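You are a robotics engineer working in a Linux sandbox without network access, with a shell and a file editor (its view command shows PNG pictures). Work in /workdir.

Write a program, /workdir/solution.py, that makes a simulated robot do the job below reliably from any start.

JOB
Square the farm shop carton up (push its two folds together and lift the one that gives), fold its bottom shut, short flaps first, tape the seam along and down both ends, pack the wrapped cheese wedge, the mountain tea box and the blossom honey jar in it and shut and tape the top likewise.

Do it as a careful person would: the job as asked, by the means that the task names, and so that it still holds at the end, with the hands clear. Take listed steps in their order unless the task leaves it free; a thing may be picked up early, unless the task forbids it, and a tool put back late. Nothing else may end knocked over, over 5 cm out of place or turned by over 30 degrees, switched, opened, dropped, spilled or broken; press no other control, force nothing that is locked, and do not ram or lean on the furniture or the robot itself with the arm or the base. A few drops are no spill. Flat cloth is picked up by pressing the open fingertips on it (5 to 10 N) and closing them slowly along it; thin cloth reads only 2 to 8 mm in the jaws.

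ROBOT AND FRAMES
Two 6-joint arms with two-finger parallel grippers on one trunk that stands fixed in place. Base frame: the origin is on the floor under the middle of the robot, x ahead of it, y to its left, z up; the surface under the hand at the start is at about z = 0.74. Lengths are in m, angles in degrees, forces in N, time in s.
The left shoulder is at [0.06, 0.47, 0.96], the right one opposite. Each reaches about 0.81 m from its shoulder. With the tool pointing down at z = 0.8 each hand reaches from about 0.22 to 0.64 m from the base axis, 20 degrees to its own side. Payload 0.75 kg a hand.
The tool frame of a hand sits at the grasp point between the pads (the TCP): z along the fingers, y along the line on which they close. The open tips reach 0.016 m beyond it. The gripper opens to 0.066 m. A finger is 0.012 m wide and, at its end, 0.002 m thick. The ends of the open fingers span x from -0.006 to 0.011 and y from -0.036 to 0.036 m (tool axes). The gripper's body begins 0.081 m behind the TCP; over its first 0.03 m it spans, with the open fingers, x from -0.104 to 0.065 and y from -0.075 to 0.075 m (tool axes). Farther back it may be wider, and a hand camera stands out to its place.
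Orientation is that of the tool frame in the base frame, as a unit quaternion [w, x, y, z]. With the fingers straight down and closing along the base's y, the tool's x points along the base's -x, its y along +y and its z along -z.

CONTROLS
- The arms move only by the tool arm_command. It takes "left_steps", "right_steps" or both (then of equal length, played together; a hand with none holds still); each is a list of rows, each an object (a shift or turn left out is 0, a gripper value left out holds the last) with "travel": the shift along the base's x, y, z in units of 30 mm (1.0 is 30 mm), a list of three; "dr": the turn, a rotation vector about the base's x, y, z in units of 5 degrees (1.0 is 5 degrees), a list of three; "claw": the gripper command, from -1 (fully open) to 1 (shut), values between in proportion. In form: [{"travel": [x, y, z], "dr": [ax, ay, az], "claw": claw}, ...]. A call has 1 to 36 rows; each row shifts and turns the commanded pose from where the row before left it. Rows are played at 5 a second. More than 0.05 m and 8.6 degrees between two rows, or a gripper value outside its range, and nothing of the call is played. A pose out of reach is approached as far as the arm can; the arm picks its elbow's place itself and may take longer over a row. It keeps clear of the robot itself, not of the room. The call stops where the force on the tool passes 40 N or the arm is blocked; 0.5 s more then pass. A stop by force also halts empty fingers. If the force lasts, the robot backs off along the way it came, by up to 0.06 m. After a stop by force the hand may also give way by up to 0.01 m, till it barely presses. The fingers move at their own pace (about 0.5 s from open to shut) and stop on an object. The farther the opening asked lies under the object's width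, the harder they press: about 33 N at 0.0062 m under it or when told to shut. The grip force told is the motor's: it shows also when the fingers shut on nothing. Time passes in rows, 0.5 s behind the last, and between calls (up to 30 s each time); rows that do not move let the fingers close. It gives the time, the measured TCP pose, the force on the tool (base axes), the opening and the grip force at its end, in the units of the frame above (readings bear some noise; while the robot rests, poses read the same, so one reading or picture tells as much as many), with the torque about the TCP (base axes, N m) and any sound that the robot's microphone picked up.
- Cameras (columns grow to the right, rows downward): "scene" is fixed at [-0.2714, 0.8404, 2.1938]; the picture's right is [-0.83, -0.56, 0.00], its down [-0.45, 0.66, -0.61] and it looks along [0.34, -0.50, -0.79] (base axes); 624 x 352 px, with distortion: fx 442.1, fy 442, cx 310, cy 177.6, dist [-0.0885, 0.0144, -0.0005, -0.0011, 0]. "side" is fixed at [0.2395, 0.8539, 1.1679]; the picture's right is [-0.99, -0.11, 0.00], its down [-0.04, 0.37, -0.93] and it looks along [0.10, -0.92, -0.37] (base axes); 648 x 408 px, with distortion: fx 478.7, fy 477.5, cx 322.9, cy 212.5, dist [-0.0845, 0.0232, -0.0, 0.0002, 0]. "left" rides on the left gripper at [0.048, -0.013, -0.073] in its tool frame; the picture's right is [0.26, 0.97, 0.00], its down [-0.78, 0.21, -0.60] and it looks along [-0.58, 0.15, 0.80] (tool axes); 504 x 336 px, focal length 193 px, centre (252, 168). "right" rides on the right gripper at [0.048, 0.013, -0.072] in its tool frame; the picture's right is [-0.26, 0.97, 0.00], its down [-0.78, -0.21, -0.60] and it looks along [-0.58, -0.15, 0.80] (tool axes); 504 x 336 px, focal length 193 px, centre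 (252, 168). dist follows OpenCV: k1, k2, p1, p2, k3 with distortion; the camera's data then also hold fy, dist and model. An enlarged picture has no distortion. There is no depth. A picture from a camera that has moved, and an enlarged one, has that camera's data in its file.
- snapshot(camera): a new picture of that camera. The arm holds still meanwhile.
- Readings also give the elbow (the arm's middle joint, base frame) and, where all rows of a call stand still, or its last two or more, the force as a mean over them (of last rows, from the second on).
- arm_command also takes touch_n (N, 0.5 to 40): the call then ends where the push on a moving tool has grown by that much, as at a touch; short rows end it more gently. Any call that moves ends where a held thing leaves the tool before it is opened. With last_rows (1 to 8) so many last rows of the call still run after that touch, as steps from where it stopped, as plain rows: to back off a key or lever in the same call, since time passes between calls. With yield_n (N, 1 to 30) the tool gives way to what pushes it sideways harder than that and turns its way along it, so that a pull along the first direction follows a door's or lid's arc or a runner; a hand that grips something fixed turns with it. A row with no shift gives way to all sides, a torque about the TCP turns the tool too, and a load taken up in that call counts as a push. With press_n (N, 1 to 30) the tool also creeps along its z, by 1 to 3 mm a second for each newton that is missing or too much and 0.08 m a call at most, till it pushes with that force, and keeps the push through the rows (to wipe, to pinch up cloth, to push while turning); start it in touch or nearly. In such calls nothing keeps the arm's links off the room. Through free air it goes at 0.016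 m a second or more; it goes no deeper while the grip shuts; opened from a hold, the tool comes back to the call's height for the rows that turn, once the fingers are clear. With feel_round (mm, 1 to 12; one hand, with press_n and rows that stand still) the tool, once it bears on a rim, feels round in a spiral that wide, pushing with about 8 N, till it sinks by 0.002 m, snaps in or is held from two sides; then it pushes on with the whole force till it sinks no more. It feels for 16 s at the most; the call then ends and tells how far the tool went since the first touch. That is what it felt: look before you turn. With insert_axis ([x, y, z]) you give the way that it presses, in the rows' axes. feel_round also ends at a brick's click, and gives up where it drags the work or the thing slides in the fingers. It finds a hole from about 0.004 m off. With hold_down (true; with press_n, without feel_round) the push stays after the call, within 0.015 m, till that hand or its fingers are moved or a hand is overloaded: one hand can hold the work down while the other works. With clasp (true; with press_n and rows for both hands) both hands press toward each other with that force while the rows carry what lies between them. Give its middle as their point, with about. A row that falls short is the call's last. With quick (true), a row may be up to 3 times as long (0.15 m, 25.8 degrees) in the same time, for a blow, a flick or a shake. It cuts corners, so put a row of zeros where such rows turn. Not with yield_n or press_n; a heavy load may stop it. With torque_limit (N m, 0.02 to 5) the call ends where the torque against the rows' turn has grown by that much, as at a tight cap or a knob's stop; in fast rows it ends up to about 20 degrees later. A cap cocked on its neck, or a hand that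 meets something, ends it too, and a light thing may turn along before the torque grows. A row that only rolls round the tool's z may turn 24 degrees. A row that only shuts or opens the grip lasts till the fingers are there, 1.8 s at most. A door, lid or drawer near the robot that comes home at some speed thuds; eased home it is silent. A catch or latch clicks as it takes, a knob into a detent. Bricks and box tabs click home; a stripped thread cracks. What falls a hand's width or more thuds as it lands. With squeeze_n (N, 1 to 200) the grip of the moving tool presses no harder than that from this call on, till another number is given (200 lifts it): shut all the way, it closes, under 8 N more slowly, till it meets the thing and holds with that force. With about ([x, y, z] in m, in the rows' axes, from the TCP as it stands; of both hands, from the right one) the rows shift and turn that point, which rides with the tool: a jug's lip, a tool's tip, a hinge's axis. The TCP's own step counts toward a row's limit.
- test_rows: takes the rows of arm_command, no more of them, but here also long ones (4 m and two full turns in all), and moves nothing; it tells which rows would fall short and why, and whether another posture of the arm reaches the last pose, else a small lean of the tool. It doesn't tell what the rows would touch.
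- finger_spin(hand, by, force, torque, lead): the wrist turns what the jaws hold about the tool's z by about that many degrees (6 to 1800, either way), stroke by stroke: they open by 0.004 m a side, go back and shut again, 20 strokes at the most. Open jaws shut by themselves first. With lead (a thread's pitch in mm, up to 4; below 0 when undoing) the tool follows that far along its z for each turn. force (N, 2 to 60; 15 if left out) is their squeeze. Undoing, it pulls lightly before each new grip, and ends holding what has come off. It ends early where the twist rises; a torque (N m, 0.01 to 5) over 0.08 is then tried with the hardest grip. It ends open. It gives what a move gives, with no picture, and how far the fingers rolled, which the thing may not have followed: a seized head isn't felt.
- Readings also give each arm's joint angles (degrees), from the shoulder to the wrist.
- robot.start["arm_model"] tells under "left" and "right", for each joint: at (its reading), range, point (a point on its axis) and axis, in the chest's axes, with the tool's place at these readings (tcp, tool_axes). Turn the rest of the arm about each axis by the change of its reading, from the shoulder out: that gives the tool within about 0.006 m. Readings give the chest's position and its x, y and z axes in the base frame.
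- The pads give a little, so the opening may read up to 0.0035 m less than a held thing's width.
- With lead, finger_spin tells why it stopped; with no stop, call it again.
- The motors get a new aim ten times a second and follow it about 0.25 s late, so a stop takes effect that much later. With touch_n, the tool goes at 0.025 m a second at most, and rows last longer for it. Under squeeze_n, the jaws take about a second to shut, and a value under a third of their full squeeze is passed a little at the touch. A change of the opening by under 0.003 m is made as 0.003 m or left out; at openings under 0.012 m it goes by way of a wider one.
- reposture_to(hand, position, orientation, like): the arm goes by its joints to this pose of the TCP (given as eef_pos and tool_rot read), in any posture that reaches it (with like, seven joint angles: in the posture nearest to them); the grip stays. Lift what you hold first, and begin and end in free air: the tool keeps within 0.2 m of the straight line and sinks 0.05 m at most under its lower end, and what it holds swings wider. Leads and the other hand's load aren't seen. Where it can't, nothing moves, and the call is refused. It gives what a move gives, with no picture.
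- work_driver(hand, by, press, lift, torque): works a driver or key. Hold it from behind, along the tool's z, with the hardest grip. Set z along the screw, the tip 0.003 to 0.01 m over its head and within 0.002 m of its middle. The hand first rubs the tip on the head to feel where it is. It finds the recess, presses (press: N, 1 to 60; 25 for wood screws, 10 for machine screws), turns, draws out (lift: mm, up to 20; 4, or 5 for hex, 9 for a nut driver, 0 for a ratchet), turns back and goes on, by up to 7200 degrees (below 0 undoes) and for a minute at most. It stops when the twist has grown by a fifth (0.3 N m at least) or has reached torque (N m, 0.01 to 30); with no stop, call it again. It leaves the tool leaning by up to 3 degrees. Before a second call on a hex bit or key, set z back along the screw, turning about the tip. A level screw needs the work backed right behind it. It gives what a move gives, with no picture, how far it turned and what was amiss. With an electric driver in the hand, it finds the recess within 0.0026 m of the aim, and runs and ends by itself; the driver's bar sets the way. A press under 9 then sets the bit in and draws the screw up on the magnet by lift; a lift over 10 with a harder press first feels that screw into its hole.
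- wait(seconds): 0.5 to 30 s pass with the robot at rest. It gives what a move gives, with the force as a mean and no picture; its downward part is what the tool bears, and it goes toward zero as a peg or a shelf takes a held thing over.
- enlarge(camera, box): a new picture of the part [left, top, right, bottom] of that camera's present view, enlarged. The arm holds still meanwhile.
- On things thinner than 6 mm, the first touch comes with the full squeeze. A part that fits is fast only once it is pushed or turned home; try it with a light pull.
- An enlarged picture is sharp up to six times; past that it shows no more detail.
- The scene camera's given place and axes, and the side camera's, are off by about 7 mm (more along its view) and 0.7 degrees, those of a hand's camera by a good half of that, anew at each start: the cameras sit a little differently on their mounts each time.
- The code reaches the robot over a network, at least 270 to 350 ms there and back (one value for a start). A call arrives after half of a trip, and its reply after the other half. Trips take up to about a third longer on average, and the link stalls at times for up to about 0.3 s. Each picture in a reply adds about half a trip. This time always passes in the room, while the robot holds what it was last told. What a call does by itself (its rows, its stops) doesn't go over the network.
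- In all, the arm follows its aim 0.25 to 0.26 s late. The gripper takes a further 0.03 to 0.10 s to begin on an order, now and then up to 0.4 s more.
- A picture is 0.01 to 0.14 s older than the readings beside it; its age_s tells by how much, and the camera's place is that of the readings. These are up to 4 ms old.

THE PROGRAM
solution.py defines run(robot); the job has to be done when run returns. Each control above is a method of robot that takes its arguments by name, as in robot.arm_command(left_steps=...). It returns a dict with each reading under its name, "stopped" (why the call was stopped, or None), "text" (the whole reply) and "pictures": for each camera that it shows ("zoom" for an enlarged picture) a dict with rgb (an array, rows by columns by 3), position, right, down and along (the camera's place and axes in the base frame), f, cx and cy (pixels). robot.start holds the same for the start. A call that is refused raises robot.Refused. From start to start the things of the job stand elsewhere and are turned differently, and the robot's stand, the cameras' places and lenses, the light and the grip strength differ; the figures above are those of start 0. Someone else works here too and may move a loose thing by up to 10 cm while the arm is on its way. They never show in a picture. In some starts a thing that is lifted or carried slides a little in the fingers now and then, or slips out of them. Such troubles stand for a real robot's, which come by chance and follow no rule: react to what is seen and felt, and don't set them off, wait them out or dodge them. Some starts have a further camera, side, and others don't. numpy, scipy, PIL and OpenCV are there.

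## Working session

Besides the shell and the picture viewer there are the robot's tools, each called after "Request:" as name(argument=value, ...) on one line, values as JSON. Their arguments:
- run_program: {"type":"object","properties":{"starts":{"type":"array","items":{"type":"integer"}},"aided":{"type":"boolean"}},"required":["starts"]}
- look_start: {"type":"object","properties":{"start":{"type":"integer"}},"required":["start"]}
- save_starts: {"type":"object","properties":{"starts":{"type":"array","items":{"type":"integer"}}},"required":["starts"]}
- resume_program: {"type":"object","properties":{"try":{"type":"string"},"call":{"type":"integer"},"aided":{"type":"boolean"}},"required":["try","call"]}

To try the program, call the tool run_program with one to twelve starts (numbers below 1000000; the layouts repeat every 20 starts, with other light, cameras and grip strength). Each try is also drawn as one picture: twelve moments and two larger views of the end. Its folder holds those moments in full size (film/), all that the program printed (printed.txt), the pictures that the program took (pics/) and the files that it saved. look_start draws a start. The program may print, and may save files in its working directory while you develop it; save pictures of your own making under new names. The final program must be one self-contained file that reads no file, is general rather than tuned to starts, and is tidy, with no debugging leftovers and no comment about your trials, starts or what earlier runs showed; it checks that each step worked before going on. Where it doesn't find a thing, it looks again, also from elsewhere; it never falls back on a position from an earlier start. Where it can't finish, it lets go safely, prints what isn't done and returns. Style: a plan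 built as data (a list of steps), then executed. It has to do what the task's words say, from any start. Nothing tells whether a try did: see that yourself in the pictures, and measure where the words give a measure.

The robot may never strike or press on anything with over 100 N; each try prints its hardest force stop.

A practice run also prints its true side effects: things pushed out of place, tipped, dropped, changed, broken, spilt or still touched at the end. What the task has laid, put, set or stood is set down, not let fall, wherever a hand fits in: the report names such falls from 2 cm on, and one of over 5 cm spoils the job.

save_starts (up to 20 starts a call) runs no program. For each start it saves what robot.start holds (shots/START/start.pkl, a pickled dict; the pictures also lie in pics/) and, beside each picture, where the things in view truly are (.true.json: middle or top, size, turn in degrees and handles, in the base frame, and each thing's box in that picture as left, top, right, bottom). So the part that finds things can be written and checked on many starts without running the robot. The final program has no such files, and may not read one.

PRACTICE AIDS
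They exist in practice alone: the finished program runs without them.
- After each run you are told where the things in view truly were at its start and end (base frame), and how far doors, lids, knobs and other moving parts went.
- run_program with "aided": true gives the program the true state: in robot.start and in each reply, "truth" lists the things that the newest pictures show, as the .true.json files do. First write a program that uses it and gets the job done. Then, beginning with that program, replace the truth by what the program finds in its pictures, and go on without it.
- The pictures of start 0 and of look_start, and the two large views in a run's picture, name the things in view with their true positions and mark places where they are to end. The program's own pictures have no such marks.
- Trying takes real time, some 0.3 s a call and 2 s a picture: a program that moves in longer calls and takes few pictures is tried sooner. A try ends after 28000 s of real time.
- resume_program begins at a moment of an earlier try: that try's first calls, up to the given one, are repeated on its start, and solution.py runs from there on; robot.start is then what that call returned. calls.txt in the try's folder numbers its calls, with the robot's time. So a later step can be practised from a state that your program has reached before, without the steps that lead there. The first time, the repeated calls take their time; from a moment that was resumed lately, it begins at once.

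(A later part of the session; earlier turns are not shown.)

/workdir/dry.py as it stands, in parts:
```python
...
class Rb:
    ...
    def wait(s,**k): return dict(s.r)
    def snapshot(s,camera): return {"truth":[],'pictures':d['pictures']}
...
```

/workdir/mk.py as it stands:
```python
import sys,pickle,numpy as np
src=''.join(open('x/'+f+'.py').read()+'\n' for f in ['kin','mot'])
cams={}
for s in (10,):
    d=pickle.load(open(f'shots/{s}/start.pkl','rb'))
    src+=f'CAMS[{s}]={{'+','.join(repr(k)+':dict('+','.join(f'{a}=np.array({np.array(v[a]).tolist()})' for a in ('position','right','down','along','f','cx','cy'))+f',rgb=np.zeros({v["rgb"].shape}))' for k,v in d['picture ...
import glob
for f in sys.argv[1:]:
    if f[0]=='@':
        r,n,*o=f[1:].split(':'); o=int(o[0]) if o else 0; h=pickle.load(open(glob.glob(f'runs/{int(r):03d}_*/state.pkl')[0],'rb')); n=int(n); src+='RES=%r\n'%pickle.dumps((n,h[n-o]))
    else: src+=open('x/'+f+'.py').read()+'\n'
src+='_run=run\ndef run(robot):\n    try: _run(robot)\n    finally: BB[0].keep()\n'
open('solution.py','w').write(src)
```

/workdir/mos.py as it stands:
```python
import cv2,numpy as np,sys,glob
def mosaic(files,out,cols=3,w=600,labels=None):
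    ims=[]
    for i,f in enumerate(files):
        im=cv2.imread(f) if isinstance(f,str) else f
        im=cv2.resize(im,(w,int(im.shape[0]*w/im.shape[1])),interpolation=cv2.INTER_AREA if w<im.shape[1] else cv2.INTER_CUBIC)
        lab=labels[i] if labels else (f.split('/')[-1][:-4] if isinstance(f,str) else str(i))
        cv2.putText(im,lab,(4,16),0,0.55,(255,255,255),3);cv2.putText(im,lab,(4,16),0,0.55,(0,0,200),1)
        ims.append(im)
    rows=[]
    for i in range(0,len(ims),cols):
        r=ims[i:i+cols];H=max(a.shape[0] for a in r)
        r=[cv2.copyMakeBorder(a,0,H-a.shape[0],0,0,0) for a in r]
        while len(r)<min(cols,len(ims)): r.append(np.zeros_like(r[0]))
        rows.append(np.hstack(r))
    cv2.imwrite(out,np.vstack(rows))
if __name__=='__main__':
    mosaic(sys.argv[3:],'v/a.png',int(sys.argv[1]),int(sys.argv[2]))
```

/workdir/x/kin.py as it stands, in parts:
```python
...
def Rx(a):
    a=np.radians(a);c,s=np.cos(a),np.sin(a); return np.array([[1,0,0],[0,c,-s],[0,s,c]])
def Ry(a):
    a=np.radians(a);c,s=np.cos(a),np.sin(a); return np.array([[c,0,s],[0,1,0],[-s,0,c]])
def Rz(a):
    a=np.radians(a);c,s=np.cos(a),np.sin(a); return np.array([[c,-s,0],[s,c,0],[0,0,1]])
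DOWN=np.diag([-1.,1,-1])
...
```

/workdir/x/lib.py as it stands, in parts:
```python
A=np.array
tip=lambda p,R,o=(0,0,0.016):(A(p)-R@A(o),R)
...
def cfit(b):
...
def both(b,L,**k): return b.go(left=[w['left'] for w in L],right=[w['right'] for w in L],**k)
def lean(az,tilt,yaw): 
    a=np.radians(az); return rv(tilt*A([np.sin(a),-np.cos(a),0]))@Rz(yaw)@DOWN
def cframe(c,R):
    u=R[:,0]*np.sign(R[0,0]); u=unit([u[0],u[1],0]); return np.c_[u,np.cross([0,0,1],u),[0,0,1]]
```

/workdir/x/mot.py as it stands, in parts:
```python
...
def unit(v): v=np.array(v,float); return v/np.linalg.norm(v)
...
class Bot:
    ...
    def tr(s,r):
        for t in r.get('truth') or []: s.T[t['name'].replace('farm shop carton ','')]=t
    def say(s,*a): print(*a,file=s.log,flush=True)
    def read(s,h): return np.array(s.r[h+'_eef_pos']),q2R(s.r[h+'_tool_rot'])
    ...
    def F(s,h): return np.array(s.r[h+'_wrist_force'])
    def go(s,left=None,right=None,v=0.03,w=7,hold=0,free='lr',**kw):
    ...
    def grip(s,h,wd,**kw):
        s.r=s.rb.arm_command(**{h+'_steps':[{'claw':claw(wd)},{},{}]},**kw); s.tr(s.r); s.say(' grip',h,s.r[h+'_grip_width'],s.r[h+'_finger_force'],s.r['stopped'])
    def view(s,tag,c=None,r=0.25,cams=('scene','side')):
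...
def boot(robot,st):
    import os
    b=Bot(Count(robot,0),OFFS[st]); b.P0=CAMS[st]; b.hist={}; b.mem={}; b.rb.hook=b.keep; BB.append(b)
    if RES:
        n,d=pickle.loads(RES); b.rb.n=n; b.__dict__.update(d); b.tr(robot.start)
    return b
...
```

Request:
resume_program(try="024_start10", call=91, aided=true)

```text
start 10: the program ran to its end; ended at 194 s after 27 calls; force stops 0; side effects: none; picture: runs/025_start10/film.png
truly, at the start (base frame, m): farm shop carton middle [0.375, -0.125, 0.742], turned -90.0 degrees; wrapped cheese wedge middle [0.377, 0.276, 0.76], turned -153.0 degrees; farm shop carton inside top [0.33, -0.125, 0.818], turned -90.0 degrees; mountain tea box middle [0.527, 0.107, 0.76], turned -171.0 degrees; blossom honey jar middle [0.384, 0.109, 0.771], turned -175.0 degrees; farm shop carton left bottom flap middle [0.29, -0.09, 0.748], turned to 0.0 degrees (shut 90.0, open 0.0); farm shop carton left wall middle [0.375, -0.09, 0.748], turned to 2.0 degrees (shut 90.0, open 0.0); farm shop carton front bottom flap middle [0.286, -0.125, 0.742], turned to 0.0 degrees (shut 90.0, open 0.0); farm shop carton left top flap middle [0.46, -0.09, 0.748], turned to 0.0 degrees (shut 90.0, open 0.0); farm shop carton front top flap middle [0.464, -0.125, 0.742], turned to 0.0 degrees (shut 90.0, open 0.0); farm shop carton back bottom flap middle [0.286, -0.275, 0.751], turned to 0.0 degrees (shut 90.0, open 0.0); farm shop carton back wall middle [0.375, -0.275, 0.751], turned to 178.0 degrees (shut 90.0, open 0.0); farm shop carton right bottom flap middle [0.29, -0.31, 0.744], turned to -0.0 degrees (shut 90.0, open 0.0); farm shop carton right wall middle [0.375, -0.31, 0.744], turned to 2.0 degrees (shut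 90.0, open 0.0); farm shop carton back top flap middle [0.464, -0.275, 0.751], turned to 0.0 degrees (shut 90.0, open 0.0); farm shop carton right top flap middle [0.46, -0.31, 0.744], turned to -0.0 degrees (shut 90.0, open 0.0)
truly, at the end (base frame, m): farm shop carton middle [0.314, -0.053, 0.866], turned -93.0 degrees; wrapped cheese wedge middle [0.441, 0.368, 0.76], turned 180.0 degrees; farm shop carton inside top [0.391, -0.057, 0.911], turned -93.0 degrees; mountain tea box middle [0.58, 0.296, 0.76], turned -171.0 degrees; blossom honey jar middle [0.3, 0.38, 0.771], turned -145.0 degrees; farm shop carton left bottom flap middle [0.394, 0.019, 0.93], turned to 63.6 degrees (shut 90.0, open 0.0); farm shop carton right bottom flap middle [0.388, -0.137, 0.931], turned to 62.5 degrees (shut 90.0, open 0.0); farm shop carton front bottom flap middle [0.314, -0.053, 0.955], turned to 0.0 degrees (shut 90.0, open 0.0); farm shop carton back bottom flap middle [0.468, -0.064, 0.955], turned to 0.0 degrees (shut 90.0, open 0.0); farm shop carton left wall middle [0.397, 0.053, 0.866], turned to 88.5 degrees (shut 90.0, open 0.0); farm shop carton right wall middle [0.385, -0.17, 0.866], turned to 88.5 degrees (shut 90.0, open 0.0); farm shop carton back wall middle [0.468, -0.064, 0.866], turned to 91.5 degrees (shut 90.0, open 0.0); farm shop carton left top flap middle [0.397, 0.053, 0.782], turned to 0.0 degrees (shut 90.0, open 0.0); farm shop carton right top flap middle [0.385, -0.17, 0.782], turned to -0.0 degrees (shut 90.0, open 0.0); farm shop carton front top flap middle [0.316, -0.053, 0.778], turned to 2.0 degrees (shut 90.0, open 0.0); farm shop carton back top flap middle [0.467, -0.064, 0.778], turned to 0.3 degrees (shut 90.0, open 0.0)
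truly, parts that move: farm shop carton left bottom flap turns from 90 (shut) to 0 (open) degrees: 0 at the start, 0 to 115.7 on the way, 63.6 at the end; farm shop carton left wall turns from 90 (shut) to 0 (open) degrees: 2 at the start, 2 to 91.6 on the way, 88.5 at the end; farm shop carton front bottom flap turns from 90 (shut) to 0 (open) degrees: 0 at the start, 0 to 0 on the way, 0 at the end; farm shop carton left top flap turns from 90 (shut) to 0 (open) degrees: 0 at the start, 0 to 0 on the way, 0 at the end; farm shop carton front top flap turns from 90 (shut) to 0 (open) degrees: 0 at the start, 0 to 5.4 on the way, 2 at the end; farm shop carton back bottom flap turns from 90 (shut) to 0 (open) degrees: 0 at the start, 0 to 0 on the way, 0 at the end; farm shop carton back wall turns from 90 (shut) to 0 (open) degrees: 178 at the start, 88.4 to 178 on the way, 91.5 at the end; farm shop carton right bottom flap turns from 90 (shut) to 0 (open) degrees: -0 at the start, -0 to 113.9 on the way, 62.5 at the end
```

```bash
cd /workdir; cat runs/025_start10/log.txt | cut -c1-110; python3 mos.py 4 400 runs/025_start10/v*.png
```

```text
  CARTON c92 [ 0.393 -0.055  0.866] X [ 0.05  1.   -0.  ] Z [-0.  0. -1.] th 91.6 btf=1
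 c93 l [0.402 0.107 1.009] e [1.3 1.  2.1] [ 0.1 -0.2 -0.4] F [-9.  6. -2.] w 0.0 q [-37  16  84 -29  65 -26]
 c93 r [ 0.386 -0.217  1.005] e [ 0.3 -1.4 -2.4] [-0.5  0.2  0.1] F [-0. -0.  3.] w 0.0 q [ 27   2 104  25  65
 c94 l [0.399 0.077 0.988] e [-0.2 -1.4  0.7] [-0.2  0.1  0.1] F [-8.  8. -1.] w 0.0 q [-40  20  82 -29  61 -2
 c94 r [ 0.387 -0.185  0.99 ] e [-0.3  2.   3. ] [ 0.2  0.1 -0.1] F [-5. -2.  1.] w 0.0 q [ 31   5 102  26  61
 c95 l [0.398 0.067 0.988] e [-0.2  0.5  0.2] [-0.1  0.1  0.1] F [-8.  8. -1.] w 0.0 q [-41  21  80 -28  61 -3
 c95 r [ 0.388 -0.176  0.988] e [ 0.4 -0.6  0.8] [ 0.3  0.2 -0.1] F [-6. -3. -1.] w 0.0 q [ 32   6 101  26  60
  CARTON c96 [ 0.393 -0.058  0.866] X [0.04 1.   0.  ] Z [-0.  0. -1.] th 88.8 btf=1
 c97 l [0.402 0.059 0.985] e [ 4.   4.6 -0.6] [ 0.1 -0.2  0.5] F [-7.  9.  0.] w 0.0 q [-42  23  78 -28  61 -3
 c97 r [ 0.391 -0.168  0.986] e [ 2.6 -4.4  0.6] [-0.4 -0.3 -0.3] F [-7. -7. -0.] w 0.0 q [ 33   7 100  24  59
  CARTON c98 [ 0.394 -0.058  0.866] X [0.04 1.   0.  ] Z [-0.  0. -1.] th 88.8 btf=1 lbf=8 rbf=7
 c99 l [0.406 0.045 0.979] e [ 8.7  8.3 -0.2] [ 0.2 -0.3  1.1] F [-8. 13.  0.] w 0.0 q [-43  25  75 -27  61 -3
 c99 r [ 0.395 -0.153  0.979] e [ 6.1 -7.7  0.1] [-0.6 -0.4 -0.9] F [-4. -8.  2.] w 0.0 q [35  9 98 24 58 23]
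  CARTON c100 [ 0.396 -0.058  0.866] X [0.05 1.   0.  ] Z [-0.  0. -1.] th 88.9 btf=2 lbf=22 rbf=22
 c101 l [0.401 0.018 0.958] e [4.8 2.5 4.7] [-0.5 -0.4  0.6] F [-8. 10.  0.] w 0.0 q [-46  31  68 -22  63 -38]
 c101 r [ 0.394 -0.126  0.955] e [ 3.9 -1.9  2.5] [ 0.5 -0.7 -0.6] F [-7. -7.  1.] w 0.0 q [39 14 95 18 57 29]
  CARTON c102 [ 0.393 -0.058  0.866] X [0.05 1.   0.  ] Z [-0.  0. -1.] th 88.9 btf=-1 ftf=2 lbf=58 rbf=58
 c103 l [0.396 0.01  0.938] e [ 0.2 -1.8  6.3] [-0.8 -0.6  0.1] F [-8.  9.  1.] w 0.0 q [-49  34  65 -17  65 -
 c103 r [ 0.39  -0.119  0.936] e [-0.1  1.7  4.9] [ 0.7 -0.8  0.1] F [-3. -3.  3.] w 0.0 q [42 17 93 13 58 33]
  CARTON c104 [ 0.39  -0.059  0.866] X [0.05 1.   0.  ] Z [ 0.  0. -1.] th 88.8 btf=-1 ftf=5 lbf=81 rbf=79
 c105 l [0.394 0.011 0.923] e [-2.1 -4.8  5.8] [-1.  -0.4 -0.1] F [ 4. -4.  7.] w 0.0 q [-49  36  65 -16  65 -
 c105 r [ 0.388 -0.122  0.918] e [-1.7  2.1  1.7] [ 0.6 -0.5 -0.3] F [-1. -1.  3.] w 0.0 q [42 19 94 12 56 35]
  CARTON c106 [ 0.389 -0.059  0.866] X [0.05 1.   0.  ] Z [ 0. -0. -1.] th 88.6 btf=-1 ftf=5 lbf=99 rbf=100
 c107 l [0.393 0.014 0.909] e [-3.1 -5.4  4.3] [-0.4 -0.5 -0.4] F [-9.  9.  2.] w 0.0 q [-50  37  64 -13  67 -
 c107 r [ 0.386 -0.126  0.908] e [-3.5  2.2  3.2] [ 0.6 -0.4  0.2] F [-4. -2.  1.] w 0.0 q [43 20 93  9 58 36]
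  CARTON c108 [ 0.388 -0.058  0.866] X [0.05 1.   0.  ] Z [ 0.  0. -1.] th 88.6 btf=-1 ftf=5 lbf=116 rbf=114
# in c110 [0.312, -0.053, 0.866] -93.0 90 btf=-1 ftf=5 lbf=116 rbf=114 rw=89
 c111 l [0.396 0.011 0.924] e [ 0.2 -2.9 -5. ] [ 0.2  0.1 -0.3] F [ 11. -12.   2.] w 0.0 q [-48  36  65 -17  6
 c111 r [ 0.388 -0.125  0.927] e [-1.6 -1.9 -1.7] [-0.3  0.  -0.1] F [ 6.  6. -2.] w 0.0 q [42 18 94 13 57 33]
  CARTON c112 [ 0.391 -0.059  0.866] X [0.05 1.   0.  ] Z [-0.  0. -1.] th 88.8 ftf=3 lbf=97 rbf=90
 c113 l [0.398 0.047 1.011] e [ 0.3  0.8 -5.9] [ 0.5  0.6 -0.1] F [ 12. -11.   2.] w 0.0 q [-43  24  71 -26  6
 c113 r [ 0.387 -0.157  1.013] e [-1.3 -1.4 -4.2] [-0.3  0.1  0.3] F [ 8.  5. -0.] w 0.0 q [35  7 95 23 64 24]
  CARTON c114 [ 0.391 -0.058  0.866] X [0.05 1.   0.  ] Z [-0.  0. -1.] th 88.5 ftf=2 lbf=64 rbf=62
  CARTON c116 [ 0.391 -0.058  0.866] X [0.05 1.   0.  ] Z [-0.  0. -1.] th 88.5 ftf=2 lbf=64 rbf=62
# short c118 [0.314, -0.053, 0.866] -93.0 90 ftf=2 lbf=64 rbf=62 rw=88
```

View /workdir/v/a.png

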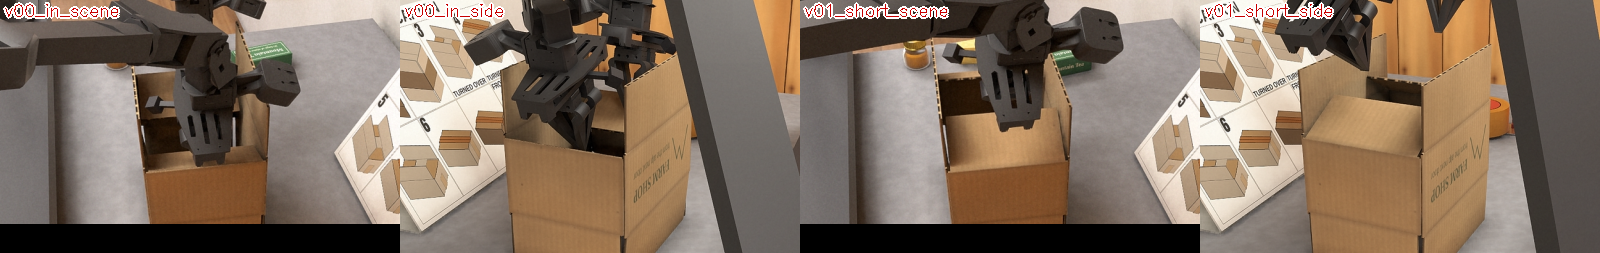

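```bash
cd /workdir
cat x/e7.py x/e8.py; cat runs/017_start10/log.txt | cut -c1-170 | head -40
```

```text
def run(robot):
    b=boot(robot,10); b.go(right=([0.33,-0.5,0.95],DOWN)); b.view('g',cams=('right',))
    g=b.T['red tape gun']; G=Rz(g['yaw']); c=A(g['centre'])
    p=c+G@[-0.045,-0.0175,0]; p[2]=0.759; R=G@Rz(180)@DOWN
    b.go(right=[(p+[0,0,0.15],Rz(-90)@DOWN),(p+[0,0,0.1],R),(p+[0,0,0.04],R)],hold=2)
    b.go(right=(p,R),v=0.01,hold=1); b.grip('right',0.0)
    b.mem['G']=b.mem['G0']=R.T@G; inhand(b)
    b.go(right=(p+[0,0,0.05],R),v=0.01,hold=3,free=''); inhand(b)
    b.go(right=(p+[0.04,0,0.15],R),v=0.01,hold=3,free=''); inhand(b)
    b.go(right=(p+[0.08,0,0.25],R),v=0.015,hold=3,free=''); inhand(b); b.view('up',cams=('right',))
    b.mem['G']=b.mem['G0']; b.mem['r']=b.mem['G0']@(ROLLER-[-0.045,-0.0175,-0.01])
    R1=Rz(-90)@R; R2=gunR([-1,0,0],90)@b.mem['G0'].T
    b.go(right=(A([0.45,-0.35,1.03]),Rz(80)@R),w=5,hold=1,free=''); inhand(b)
    b.go(right=(A([0.45,-0.25,1.03]),R2),w=5,hold=3,free=''); inhand(b); b.view('hang',[0.45,-0.25,0.95],cams=('right','scene','side'))
    RL=frame(dirv(-60,30),y=[1,0.5,0])
    b.go(left=[tip([0.375,-0.05,0.88],RL)+(0,),tip([0.375,-0.05,0.76],RL)]); b.go(left=tip([0.375,-0.05,0.742],RL),v=0.005,free='')
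    b.go(right=gunat(b,[0.48,-0.22,0.79],[-1,0,0],80),v=0.015,hold=2); inhand(b); b.view('pre',[0.45,-0.22,0.8],0.15,cams=('right','scene','side'))
def run(robot):
    b=boot(robot,10); T=[-1,0,0]; y=-0.22; b.load['right']=(0.4,A([0.04,0,0.05]))
    V=lambda tag,x: (inhand(b),b.view(tag,[x,y,0.78],0.1,cams=('scene',)))
    b.go(right=gunat(b,[0.48,y,0.757],T,70),v=0.003,hold=4,free=''); V('touch',0.46)
    b.go(right=gunat(b,[0.45,y,0.757],T,70),v=0.005,hold=2,free=''); V('x45',0.47)
    b.go(right=gunat(b,[0.42,y,0.750],T,90),v=0.005,hold=2,free=''); V('x42',0.45)
    b.go(right=gunat(b,[0.39,y,0.748],T,90),v=0.005,hold=2,free=''); V('x39',0.42)
    b.go(right=gunat(b,[0.38,y,0.752],T,50),v=0.005,hold=2,free=''); V('x38',0.41)
    b.go(right=gunat(b,[0.34,y,0.752],T,50),v=0.005,hold=2,free=''); V('x34',0.38)
    b.go(right=gunat(b,[0.33,y,0.80],T,70),v=0.005,hold=2,free=''); V('up',0.38); b.say(b.T.keys())
 c1 r [ 0.329 -0.499  0.951] e [-1.2  1.5  1. ] [ 0.2 -0.   0. ] F [1. 0. 4.] w 0.066 q [ -5 -13 125  -4  69  -8]
# g c2 [0.375, -0.125, 0.742] -90.0 0 rw=2
 c3 r [ 0.35  -0.561  0.798] e [-2.2 -0.3 -0.8] [-0.   0.8 -0.2] F [ 2. -0.  4.] w 0.066 q [-16  13 130  -5  39 151]
 c4 r [ 0.352 -0.561  0.76 ] e [-1.1 -0.1  1. ] [-0.2  0.2 -0.2] F [ 2. -1.  4.] w 0.066 q [-16  20 130  -5  31 152]
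 grip right 0.0217 22.9 None
   gun c6 roller [ 0.543 -0.561  0.769] grip [-0.047 -0.014 -0.01 ] rel [ 0.  0. -1.] M [0.1, 0.27, 0.0] w 0.0217 []
 c7 r [ 0.353 -0.561  0.807] e [ 0.3  0.5 -1.9] [0.1 0.4 0.3] F [ 4. -1. -8.] w 0.0217 q [-16  12 129  -4  41 151]
   gun c8 roller [ 0.543 -0.567  0.765] grip [-0.048 -0.014 -0.009] rel [  3. -14.   1.] M [-0.11, 0.29, 0.13] w 0.0217 []
 c9 r [ 0.391 -0.563  0.904] e [-1.5 -1.5 -5.2] [0.1 0.8 0.2] F [  1.  -0. -10.] w 0.0217 q [-15   5 115  -4  63 152]
   gun c10 roller [ 0.535 -0.576  0.768] grip [-0.052 -0.013 -0.01 ] rel [  1. -46.   1.] M [-0.21, 0.0, 0.08] w 0.0217 []
 c11 r [ 0.433 -0.561  1.004] e [-0.2 -0.3 -4.9] [-0.2  0.7  0.2] F [-9.  1. -8.] w 0.0217 q [-13   6  93  -5  83 154]
   gun c12 roller [ 0.583 -0.575  0.875] grip [-0.052 -0.011 -0.011] rel [ -5. -45.  -2.] M [-0.17, -0.02, 0.01] w 0.0217 []
# up c13 [0.375, -0.125, 0.742] -90.0 0 rw=2
 c14 r [ 0.451 -0.352  1.025] e [ 1.  -1.8 -5.2] [-0.3  0.5  0.4] F [-9. -3. -8.] w 0.0217 q [ 18  10  84  -4  88 105]
   gun c15 roller [ 0.481 -0.21   0.893] grip [-0.051 -0.022 -0.011] rel [  0. -46.   1.] M [-0.22, -0.29, 0.02] w 0.0217 []
 c17 r [ 0.452 -0.251  1.025] e [ 2.  -1.2 -5.3] [-0.9  1.2  0.2] F [-8. -1. -2.] w 0.0217 q [   4   21  109   87   89 -130]
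   gun c18 roller [ 0.41  -0.143  0.863] grip [-0.052 -0.012 -0.016] rel [  2. -39.   0.] M [-0.23, 0.03, -0.3] w 0.0217 []
# hang c21 [0.375, -0.125, 0.742] -90.0 0 rw=2
 c22 l [ 0.369 -0.04   0.77 ] e [-2.4  3.4 -4.3] [ 0.6  0.6 -0.4] F [-4.  4.  3.] w 0.0 q [-58  46  80  -5  24   7]
 c23 l [ 0.373 -0.046  0.766] e [ 1.9 -2.7 10.5] [-0.9 -0.4  0.1] F [-7. 12. 13.] w 0.0 q [-58  47  80  -4  22   6]
 c24 r [ 0.486 -0.203  0.978] e [  1.    1.2 -10.8] [-1.1  1.5  0.2] F [-4. -2. -7.] w 0.0217 q [  16   19   94   52   62 -109]
   gun c25 roller [ 0.478 -0.229  0.779] grip [-0.054 -0.013 -0.019] rel [  0. -38.  -1.] M [0.2, 0.34, 0.15] w 0.0217 []
# pre c28 [0.379, -0.132, 0.742] -91.0 0 rw=2
```

```bash
cd /workdir; cat >> x/lib.py <<'E'
def long_way(c,F,zh):
    X,Y,Z=F.T; wl=0.04
    def at(beta,r,rr,tl,tr,dl=0,dr=0,ax=0,dz=0):
        s,k=np.sin(np.radians(beta)),np.cos(np.radians(beta)); o=A([c[0],c[1],zh+dz])
        RL=F@Rx(-tl)@Ry(-ax)@Rz(180)@DOWN; RR=F@Rx(tr)@Rz(90)@DOWN
        return {'left':tip(o+X*dl+Y*(0.075-r*s+0.003*k)+Z*(r*k+0.003*s),RL,(0.0025,-wl/2,0.016)),'right':tip(o+X*dr-Y*(0.075-rr*s+0.003*k)+Z*(rr*k+0.003*s),RR,(0.0025,0,0.016))}
    return at
E
cat > x/e14.py <<'E'
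def run(robot):
    b=boot(robot,10); b.mem['dry']=(A([0.393,-0.055,0.8665]),np.c_[[0.05,1,0],[1,-0.05,0.],[0,0,-1]],90); c,R,th=cfit(b)
    b.go(left=([0.33,0.2,1.05],DOWN,0.04))
    a=np.degrees(np.arctan2(R[1,0],R[0,0]))-90; p0=c+Rz(a)@[-0.0765,0,0]; p0[2]=0.938; c1=A([0.37,-0.03,0.938]); p1=c1+[0,-0.0765,0]
    R0=Rz(a-90)@DOWN
    b.go(right=[([0.35,-0.15,1.05],lean(55,10,-20),0.04),(p0+[0,0,0.09],lean(55,10,a-90)),(p0+[0,0,0.06],R0),(p0,R0)],hold=2); b.grip('right',0,squeeze_n=15); b.grip('right',0); cfit(b)
    cc=A([c[0],c[1],0.938])
    b.go(right=[(cc+(c1-cc)*k+Rz(a+(90-a)*k)@[-0.0765,0,0],Rz((a-90)*(1-k))@DOWN) for k in np.arange(1,10)/9],w=5,hold=2); cfit(b)
    b.grip('right',0.03,squeeze_n=200); b.go(right=(p1+[0,0,0.09],lean(50,12,0)))
    b.mem['dry']=(A([0.37,-0.03,0.8665]),np.c_[[-1,0,0],[0,1,0.],[0,0,-1]],90); c,R,th=cfit(b); F=cframe(c,R); at=long_way(c,F,0.9175)
    W=at(0,0.06,0.06,35,35); up=A([0,0.04,0.04]); dn=A([0,-0.04,0.04])
    b.go(left=[([0.33,0.17,1.04],lean(-90,15,90)),(W['left'][0]+up,W['left'][1])],right=[([0.37,-0.18,1.04],lean(90,20,45),0.0),(W['right'][0]+dn,W['right'][1])])
    both(b,[at(-10,0.062,0.062,35,35)],hold=2)
    for L in ([at(10,0.062,0.062,35,35),at(25,0.064,0.064,35,35)],[at(45,0.062,0.06,35,35)],[at(60,0.058,0.055,35,38)],[at(75,0.056,0.05,33,40,-0.02,0.02,10)],[at(90,0.055,0.05,25,40,-0.045,0.045,20)]):
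        both(b,L,v=0.006,w=4,hold=1,free=''); cfit(b)
    b.view('both',c+[0,0,0.04],cams=('scene','side'))
    both(b,[at(90,0.055,0.05,12,40,-0.06,0.06,25,-0.002),at(90,0.055,0.05,0,40,-0.07,0.06,30,-0.004)],v=0.006,w=4,hold=1,free=''); cfit(b)
    W=at(90,0.055,0.05,0,40,-0.07,0.06,30,0.06); b.go(right=[W['right'],([0.36,-0.3,1.02],DOWN,0.066)]); cfit(b)
    b.view('hold',c+[0,0,0.04],cams=('scene','side','left'))
E
python3 mk.py lib e14 @25:114 && python3 dry.py | cut -c1-80
```

```text
 c119 l [0.328 0.202 1.056] [-45   3  87  -2  89 -45]
 c120 r [ 0.316 -0.051  0.937] [ 60  29  72  -4  81 150]
 c127 r [ 0.373 -0.105  0.943] [50 26 76 -4 79 47]
 c133 r [ 0.371 -0.106  1.04 ] [50 14 76 -4 77 48]
LIMIT left [ -40.591    8.592   86.841  -23.983   71.332 -175.99 ]
LIMIT left [-40.592   9.08   86.623 -25.232  69.988 178.17 ]
 c138 l [0.37  0.076 1.044] [-41  11  86 -32  60 148]
 c138 r [ 0.369 -0.156  1.024] [ 34   2 100  28  61 -71]
 c139 l [0.367 0.05  1.001] [-44  16  87 -32  54 148]
 c139 r [ 0.368 -0.125  0.987] [ 38   8 101  30  55 -71]
 c140 l [0.368 0.013 1.003] [-48  21  78 -29  56 143]
 c140 r [ 0.372 -0.085  0.995] [ 42  12  94  28  55 -66]
 c145 l [ 0.369 -0.005  0.991] [-49  24  76 -29  54 142]
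 c145 r [ 0.372 -0.069  0.98 ] [ 44  15  93  28  53 -65]
 c150 l [ 0.368 -0.013  0.976] [-50  26  76 -30  52 142]
 c150 r [ 0.37  -0.067  0.96 ] [ 43  16  96  34  48 -71]
 c155 l [ 0.344 -0.015  0.966] [-56  21  86 -15  39 128]
 c155 r [ 0.395 -0.064  0.951] [ 41  19  94  39  48 -77]
 c160 l [ 0.316 -0.019  0.938] [-65  23  87  11  40 102]
 c160 r [ 0.418 -0.062  0.939] [ 39  24  89  39  49 -79]
 c167 l [ 0.29  -0.031  0.932] [-75  36  66  29  72  96]
 c167 r [ 0.433 -0.063  0.933] [ 38  26  86  39  50 -79]
 c172 r [ 0.359 -0.304  1.023] [ 30  -3 100  -5  84  28]
```

```bash
cd /workdir; sed -i 's/lean(-90,15,90)/lean(-90,15,-90)/' x/e14.py; python3 mk.py lib e14 @25:114 && python3 dry.py | grep -c LIMIT
```

```text
0
```

Request:
resume_program(try="025_start10", call=114, aided=true)

```text
start 10: the program ran to its end; ended at 241 s after 32 calls; force stops 1, the hardest at 40 N; side effects: parcel back bottom is still touched; parcel front bottom is still touched; parcel left bottom is still touched; picture: runs/026_start10/film.png
truly, at the start (base frame, m): farm shop carton middle [0.375, -0.125, 0.742], turned -90.0 degrees; wrapped cheese wedge middle [0.377, 0.276, 0.76], turned -153.0 degrees; farm shop carton inside top [0.33, -0.125, 0.818], turned -90.0 degrees; mountain tea box middle [0.527, 0.107, 0.76], turned -171.0 degrees; blossom honey jar middle [0.384, 0.109, 0.771], turned -175.0 degrees; farm shop carton left bottom flap middle [0.29, -0.09, 0.748], turned to 0.0 degrees (shut 90.0, open 0.0); farm shop carton left wall middle [0.375, -0.09, 0.748], turned to 2.0 degrees (shut 90.0, open 0.0); farm shop carton front bottom flap middle [0.286, -0.125, 0.742], turned to 0.0 degrees (shut 90.0, open 0.0); farm shop carton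 left top flap middle [0.46, -0.09, 0.748], turned to 0.0 degrees (shut 90.0, open 0.0); farm shop carton front top flap middle [0.464, -0.125, 0.742], turned to 0.0 degrees (shut 90.0, open 0.0); farm shop carton back bottom flap middle [0.286, -0.275, 0.751], turned to 0.0 degrees (shut 90.0, open 0.0); farm shop carton back wall middle [0.375, -0.275, 0.751], turned to 178.0 degrees (shut 90.0, open 0.0); farm shop carton right bottom flap middle [0.29, -0.31, 0.744], turned to -0.0 degrees (shut 90.0, open 0.0); farm shop carton right wall middle [0.375, -0.31, 0.744], turned to 2.0 degrees (shut 90.0, open 0.0); farm shop carton back top flap middle [0.464, -0.275, 0.751], turned to 0.0 degrees (shut 90.0, open 0.0); farm shop carton right top flap middle [0.46, -0.31, 0.744], turned to -0.0 degrees (shut 90.0, open 0.0)
truly, at the end (base frame, m): farm shop carton middle [0.403, -0.155, 0.897], turned 36.0 degrees; wrapped cheese wedge middle [0.441, 0.368, 0.76], turned 180.0 degrees; farm shop carton inside top [0.353, -0.086, 0.923], turned 36.0 degrees; mountain tea box middle [0.58, 0.296, 0.76], turned -171.0 degrees; blossom honey jar middle [0.3, 0.38, 0.771], turned -145.0 degrees; farm shop carton back bottom flap middle [0.308, -0.016, 0.95], turned to 2.3 degrees (shut 90.0, open 0.0); farm shop carton front bottom flap middle [0.39, -0.137, 0.983], turned to 3.9 degrees (shut 90.0, open 0.0); farm shop carton left bottom flap middle [0.292, -0.127, 0.937], turned to 72.7 degrees (shut 90.0, open 0.0); farm shop carton back wall middle [0.318, -0.031, 0.863], turned to 91.6 degrees (shut 90.0, open 0.0); farm shop carton right bottom flap middle [0.415, -0.035, 0.943], turned to 62.5 degrees (shut 90.0, open 0.0); farm shop carton left wall middle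 [0.27, -0.158, 0.88], turned to 88.4 degrees (shut 90.0, open 0.0); farm shop carton right wall middle [0.451, -0.027, 0.88], turned to 88.4 degrees (shut 90.0, open 0.0); farm shop carton back top flap middle [0.331, -0.048, 0.777], turned to 2.8 degrees (shut 90.0, open 0.0); farm shop carton left top flap middle [0.281, -0.173, 0.797], turned to -0.0 degrees (shut 90.0, open 0.0); farm shop carton front top flap middle [0.414, -0.171, 0.81], turned to -0.3 degrees (shut 90.0, open 0.0); farm shop carton right top flap middle [0.462, -0.043, 0.797], turned to 0.0 degrees (shut 90.0, open 0.0)
truly, parts that move: farm shop carton left bottom flap turns from 90 (shut) to 0 (open) degrees: 0 at the start, 0 to 115.7 on the way, 72.7 at the end; farm shop carton left wall turns from 90 (shut) to 0 (open) degrees: 2 at the start, 2 to 91.6 on the way, 88.4 at the end; farm shop carton front bottom flap turns from 90 (shut) to 0 (open) degrees: 0 at the start, -1.7 to 5.9 on the way, 3.9 at the end; farm shop carton left top flap turns from 90 (shut) to 0 (open) degrees: 0 at the start, 0 to 0 on the way, -0 at the end; farm shop carton front top flap turns from 90 (shut) to 0 (open) degrees: 0 at the start, -0.3 to 5.4 on the way, -0.3 at the end; farm shop carton back bottom flap turns from 90 (shut) to 0 (open) degrees: 0 at the start, 0 to 5.9 on the way, 2.3 at the end; farm shop carton back wall turns from 90 (shut) to 0 (open) degrees: 178 at the start, 88.4 to 178 on the way, 91.6 at the end; farm shop carton right bottom flap turns from 90 (shut) to 0 (open) degrees: -0 at the start, -0 to 113.9 on the way, 62.5 at the end
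```

```bash
cd /workdir; cat runs/026_start10/log.txt | cut -c1-120 | sed 's/ w 0.*//'; python3 mos.py 3 500 runs/026_start10/v*.png
```

```text
  CARTON c115 [ 0.391 -0.058  0.866] X [0.05 1.   0.  ] Z [-0.  0. -1.] th 88.5 ftf=2 lbf=64 rbf=62
 c116 l [0.331 0.201 1.053] e [0.7 1.2 2.6] [-0.1 -0.1 -0.5] F [ 7. -8.  2.]
 c117 r [ 0.313 -0.053  0.937] e [-1.3  1.8 -0.8] [-1.  -0.1  0.4] F [1. 2. 4.]
 grip right 0.0027 14.4 None
 grip right 0.0027 14.6 None
  CARTON c120 [ 0.388 -0.058  0.866] X [0.05 1.   0.  ] Z [-0.  0. -1.] th 88.3 ftf=2 lbf=64 rbf=62
 c121 r [ 0.371 -0.108  0.94 ] e [ 0.6 -1.8  2.4] [-0.   0.3 -0.4] F [-5. -7. -1.]
  CARTON c122 [ 0.367 -0.038  0.869] X [-1.    0.01  0.  ] Z [-0.   -0.03 -1.  ] th 87.1 fbf=-2 ftf=1 lbf=64 rbf=62
 grip right 0.0297 0.0 None
 c124 r [ 0.372 -0.107  1.024] e [ 2.1 -0.7 -4.2] [-0.3  0.4  0.1] F [ 3.  3. -3.]
  CARTON c125 [ 0.367 -0.041  0.866] X [-1.    0.01  0.  ] Z [-0. -0. -1.] th 87.1 fbf=-1 ftf=1 lbf=63 rbf=62
 c126 l [0.364 0.069 1.044] e [-1.  -0.9  1.5] [ 1.   1.  -0.3] F [-8.  7. -4.]
 c126 r [ 0.365 -0.167  1.034] e [-1.  -1.2  2.2] [0.1 0.7 0.1] F [7. 5. 2.]
 c127 l [0.367 0.037 1.007] e [ 1.6 -3.7  4. ] [ 0.  -0.2 -0.4] F [-3.  3.  2.]
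 c127 r [ 0.364 -0.134  0.993] e [-1.9  2.2  0.6] [0.  0.5 0.2] F [0. 0. 5.]
 c128 l [0.383 0.023 1.001] e [18.3 20.3 -0.2] [ 1.3 -0.1  2.3] F [-11.  23.   3.]
 c128 r [ 0.386 -0.121  0.989] e [ 19.8 -22.1  -2.1] [-1.4 -0.4 -2.6] F [ -7. -20.   1.]
  CARTON c129 [ 0.388 -0.043  0.866] X [-1.    0.02  0.  ] Z [-0. -0. -1.] th 89.9 bbf=6 fbf=6 ftf=1 lbf=63 rbf=62
STOP stopped in row 5 (left hand): the force on the tool passed its limit at 40 N (the readings
 c130 l [0.408 0.022 0.996] e [42.8 36.2  8.2] [ 1.  -1.4  4.5] F [ 7. -6.  0.]
 c130 r [ 0.406 -0.126  0.972] e [ 40.  -43.9  -4.9] [-2.2 -0.4 -5.3] F [ 0. -0.  0.]
  CARTON c131 [ 0.41  -0.044  0.868] X [-1.    0.04  0.  ] Z [ 0.    0.02 -1.  ] th 89.5 bbf=5 btf=1 fbf=4 lbf=63 rbf=62
 c132 l [0.416 0.023 0.994] e [50.8 44.6 20.5] [ 0.  -2.4  5.6] F [-9. 35. 14.]
 c132 r [ 0.406 -0.123  0.957] e [ 39.8 -46.1  -4.6] [-2.4 -1.2 -5.6] F [  0. -28.   7.]
  CARTON c133 [ 0.416 -0.042  0.866] X [-1.    0.08  0.  ] Z [-0. -0. -1.] th 89.9 bbf=6 btf=2 fbf=6 lbf=64 rbf=63
STOP stopped in row 3 (left hand): the arm was blocked (hand on something outside); the command
 c134 l [0.423 0.031 0.994] e [80.9 57.7 35.7] [-2.2  3.5  2.3] F [-8.  9. -3.]
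 c134 r [ 0.407 -0.121  0.95 ] e [ 21.  -44.5   3.1] [-4.  -0.5 -5.2] F [ 5.  3. -2.]
  CARTON c135 [ 0.421 -0.038  0.867] X [-0.99  0.11 -0.  ] Z [ 0.  0. -1.] th 89.2 bbf=1 btf=1 fbf=1 lbf=64 rbf=62
STOP stopped in row 17 (left hand): the arm was blocked (hand on something outside); the comman
 c136 l [0.418 0.031 0.987] e [103.8  63.1  45.3] [-4.  -0.2  4.2] F [-0.  2. -2.]
 c136 r [ 0.437 -0.122  0.941] e [ 25.3 -47.8   7.1] [-2.3 -1.4 -5.3] F [ 7.  4. -1.]
  CARTON c137 [ 0.422 -0.036  0.866] X [-1.    0.09  0.  ] Z [-0. -0. -1.] th 88.6 bbf=3 fbf=2 ftf=1 lbf=64 rbf=62
# both c139 [0.413, -0.113, 0.866] -5.0 90 bbf=3 fbf=2 ftf=1 lbf=64 rbf=62 rw=89
 c140 l [ 0.326 -0.02   0.958] e [39.1 19.1 28.7] [-3.7 -1.6  7.2] F [-2. 23. 14.]
 c140 r [ 0.461 -0.105  0.943] e [ 34.6 -30.6  13. ] [ 0.7 -1.9 -4.7] F [  3. -16.   8.]
  CARTON c141 [ 0.393 -0.052  0.867] X [-0.76 -0.65 -0.  ] Z [ 0.  0. -1.] th 89.9 bbf=4 btf=2 fbf=6 lbf=64 rbf=63
STOP stopped in row 5 (left hand): the held thing left the tool; the commanded pose is now the 
 c142 r [ 0.458 -0.122  1.005] e [ 98.5 177.9 -14.9] [ 25.6 -32.2  76.3] F [-7. -5. -2.]
  CARTON c143 [ 0.36  -0.093  0.88 ] X [-0.81 -0.58 -0.  ] Z [ 0.13 -0.18 -0.98] th 88.5 bbf=2 btf=3 fbf=4 lbf=73 rbf=62
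# hold c146 [0.403, -0.155, 0.897] 36.0 103 bbf=2 btf=3 fbf=4 lbf=73 rbf=62 rw=88
```

View /workdir/v/a.png

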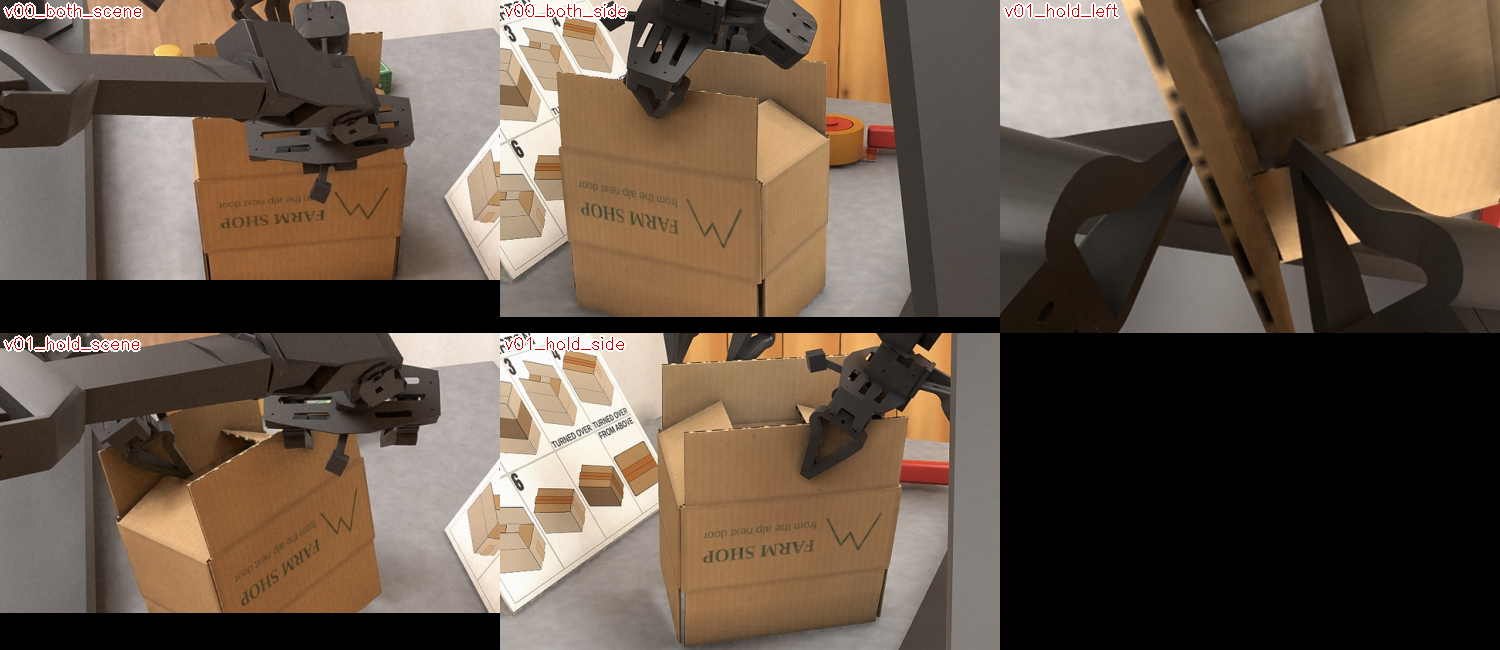

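```bash
cd /workdir
cat >> x/lib.py <<'E'
def flaps(b,tag=''):
    T={}
    for cam in('side','scene','left','right'):
        r=b.rb.snapshot(camera=cam); b.tr(r); T.update({t['name'].replace('farm shop carton ',''):t for t in r.get('truth') or []})
        if sum(k.endswith(b.mem.get('end','bottom')+' flap') for k in T)==4: break
    b.say('  flaps c%d'%b.rb.n,tag,' '.join('%s=%.1f'%(''.join(w[0] for w in n.split()),t['now']) for n,t in sorted(T.items()) if n.endswith(('flap','right wall')) and abs(t['now'])>0.6))
E
cat > x/e15.py <<'E'
def run(robot):
    b=boot(robot,10); b.mem['dry']=(A([0.393,-0.055,0.8665]),np.c_[[0.05,1,0],[1,-0.05,0.],[0,0,-1]],90); c,R,th=cfit(b); zh=0.9135; b.verbose=False
    X=unit([R[0,0],R[1,0],0]); a=np.degrees(np.arctan2(X[1],X[0]))
    def at(u,z,t): return {h:tip([*(c+X*s*(0.113-u))[:2],zh+z],lean(a+(180 if s>0 else 0),t,a-90)) for h,s in(('left',1),('right',-1))}
    def cyc(tag,L,w=0):
        both(b,[at(0.045,0.035,20),at(0.052,0.003,20)]+L,v=0.01,hold=2,free=''); flaps(b,tag+' in')
        if w: b.r=b.rb.wait(seconds=w)
        both(b,L[::-1][1:]+[at(0.05,0.0,20),at(0.045,0.05,20)],v=0.01,hold=2); flaps(b,tag+' out')
    cyc('again',[at(0.043,-0.024,15)])
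    cyc('hold',[at(0.043,-0.024,15)],20)
    cyc('deep',[at(0.043,-0.024,15),at(0.03,-0.034,5)])
    cyc('deeper',[at(0.043,-0.024,15),at(0.03,-0.034,5),at(0.018,-0.038,-5)])
    b.r=b.rb.wait(seconds=20); flaps(b,'later')
E
python3 mk.py lib e15 @25:114 && python3 dry.py | grep -c LIMIT
```

```text
0
```

Request:
resume_program(try="025_start10", call=114, aided=true)

```text
start 10: the program ran to its end; ended at 256 s after 20 calls; force stops 0; side effects: none; picture: runs/027_start10/film.png
truly, at the start (base frame, m): farm shop carton middle [0.375, -0.125, 0.742], turned -90.0 degrees; wrapped cheese wedge middle [0.377, 0.276, 0.76], turned -153.0 degrees; farm shop carton inside top [0.33, -0.125, 0.818], turned -90.0 degrees; mountain tea box middle [0.527, 0.107, 0.76], turned -171.0 degrees; blossom honey jar middle [0.384, 0.109, 0.771], turned -175.0 degrees; farm shop carton left bottom flap middle [0.29, -0.09, 0.748], turned to 0.0 degrees (shut 90.0, open 0.0); farm shop carton left wall middle [0.375, -0.09, 0.748], turned to 2.0 degrees (shut 90.0, open 0.0); farm shop carton front bottom flap middle [0.286, -0.125, 0.742], turned to 0.0 degrees (shut 90.0, open 0.0); farm shop carton left top flap middle [0.46, -0.09, 0.748], turned to 0.0 degrees (shut 90.0, open 0.0); farm shop carton front top flap middle [0.464, -0.125, 0.742], turned to 0.0 degrees (shut 90.0, open 0.0); farm shop carton back bottom flap middle [0.286, -0.275, 0.751], turned to 0.0 degrees (shut 90.0, open 0.0); farm shop carton back wall middle [0.375, -0.275, 0.751], turned to 178.0 degrees (shut 90.0, open 0.0); farm shop carton right bottom flap middle [0.29, -0.31, 0.744], turned to -0.0 degrees (shut 90.0, open 0.0); farm shop carton right wall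 middle [0.375, -0.31, 0.744], turned to 2.0 degrees (shut 90.0, open 0.0); farm shop carton back top flap middle [0.464, -0.275, 0.751], turned to 0.0 degrees (shut 90.0, open 0.0); farm shop carton right top flap middle [0.46, -0.31, 0.744], turned to -0.0 degrees (shut 90.0, open 0.0)
truly, at the end (base frame, m): farm shop carton middle [0.313, -0.054, 0.866], turned -92.0 degrees; wrapped cheese wedge middle [0.441, 0.368, 0.76], turned 180.0 degrees; farm shop carton inside top [0.39, -0.056, 0.911], turned -92.0 degrees; mountain tea box middle [0.58, 0.296, 0.76], turned -171.0 degrees; blossom honey jar middle [0.3, 0.38, 0.771], turned -145.0 degrees; farm shop carton left bottom flap middle [0.391, 0.015, 0.92], turned to 79.3 degrees (shut 90.0, open 0.0); farm shop carton right bottom flap middle [0.389, -0.134, 0.918], turned to 83.1 degrees (shut 90.0, open 0.0); farm shop carton back bottom flap middle [0.466, -0.065, 0.955], turned to 0.0 degrees (shut 90.0, open 0.0); farm shop carton front bottom flap middle [0.313, -0.054, 0.955], turned to 0.0 degrees (shut 90.0, open 0.0); farm shop carton right wall middle [0.386, -0.171, 0.866], turned to 87.4 degrees (shut 90.0, open 0.0); farm shop carton left wall middle [0.394, 0.052, 0.866], turned to 87.4 degrees (shut 90.0, open 0.0); farm shop carton back wall middle [0.466, -0.065, 0.866], turned to 92.6 degrees (shut 90.0, open 0.0); farm shop carton left top flap middle [0.394, 0.052, 0.782], turned to 0.0 degrees (shut 90.0, open 0.0); farm shop carton right top flap middle [0.386, -0.171, 0.782], turned to -0.0 degrees (shut 90.0, open 0.0); farm shop carton back top flap middle [0.465, -0.065, 0.778], turned to 1.6 degrees (shut 90.0, open 0.0); farm shop carton front top flap middle [0.314, -0.054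, 0.778], turned to 0.7 degrees (shut 90.0, open 0.0)
truly, parts that move: farm shop carton left bottom flap turns from 90 (shut) to 0 (open) degrees: 0 at the start, 0 to 139.8 on the way, 79.3 at the end; farm shop carton left wall turns from 90 (shut) to 0 (open) degrees: 2 at the start, 2 to 88.5 on the way, 87.4 at the end; farm shop carton front bottom flap turns from 90 (shut) to 0 (open) degrees: 0 at the start, 0 to 0 on the way, 0 at the end; farm shop carton left top flap turns from 90 (shut) to 0 (open) degrees: 0 at the start, 0 to 0 on the way, 0 at the end; farm shop carton front top flap turns from 90 (shut) to 0 (open) degrees: 0 at the start, 0 to 2.6 on the way, 0.7 at the end; farm shop carton back bottom flap turns from 90 (shut) to 0 (open) degrees: 0 at the start, 0 to 0 on the way, 0 at the end; farm shop carton back wall turns from 90 (shut) to 0 (open) degrees: 178 at the start, 91.5 to 178 on the way, 92.6 at the end; farm shop carton right bottom flap turns from 90 (shut) to 0 (open) degrees: -0 at the start, -0 to 148.9 on the way, 83.1 at the end
```

```bash
cd /workdir; cat runs/027_start10/log.txt | cut -c1-120 | sed 's/ w 0.*//'
```

```text
  CARTON c115 [ 0.391 -0.058  0.866] X [0.05 1.   0.  ] Z [-0.  0. -1.] th 88.5 ftf=2 lbf=64 rbf=62
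  flaps c117 again in ftf=2.1 lbf=117.5 rbf=115.7 rw=88.3
  flaps c119 again out btf=0.7 ftf=1.4 lbf=66.8 rbf=65.7 rw=87.7
  flaps c121 hold in ftf=2.1 lbf=109.3 rbf=113.4 rw=87.5
  flaps c124 hold out btf=1.0 ftf=0.9 lbf=66.8 rbf=70.3 rw=87.6
  flaps c126 deep in ftf=2.6 lbf=125.3 rbf=128.1 rw=87.5
  flaps c128 deep out btf=1.6 ftf=1.1 lbf=71.7 rbf=74.1 rw=87.5
  flaps c130 deeper in btf=0.7 ftf=1.8 lbf=139.8 rbf=148.9 rw=87.4
  flaps c132 deeper out btf=1.6 ftf=0.7 lbf=79.3 rbf=83.1 rw=87.4
  flaps c134 later btf=1.6 ftf=0.7 lbf=79.3 rbf=83.1 rw=87.4
```

```bash
cd /workdir
python3 - <<'E'
s=open('x/e14.py').read()
s=s.replace("    b.go(left=([0.33,0.2,1.05],DOWN,0.04))\n","""    X=unit([R[0,0],R[1,0],0]); a=np.degrees(np.arctan2(X[1],X[0])); zh=0.9135
    def at(u,z,t): return {h:tip([*(c+X*s*(0.113-u))[:2],zh+z],lean(a+(180 if s>0 else 0),t,a-90)) for h,s in(('left',1),('right',-1))}
    both(b,[at(0.045,0.035,20),at(0.052,0.003,20),at(0.043,-0.024,15),at(0.03,-0.038,8)],v=0.01,hold=2,free=''); flaps(b,'in'); b.r=b.rb.wait(seconds=20); flaps(b,'in')
    both(b,[at(0.043,-0.024,15),at(0.05,0.0,20),at(0.045,0.04,25),at(0.02,0.09,30)],v=0.015); c,R,th=cfit(b)
    b.go(left=([0.33,0.2,1.05],DOWN,0.04))
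""")
s=s.replace("        both(b,L,v=0.006,w=4,hold=1,free=''); cfit(b)\n","        both(b,L,v=0.006,w=4,hold=1,free=''); cfit(b)\n        if abs(b.F('left')[1]-b.F('right')[1])>42: return\n")
open('x/e16.py','w').write(s)
E
python3 mk.py lib e16 @25:114 && python3 dry.py | grep -c LIMIT
```

```text
0
```

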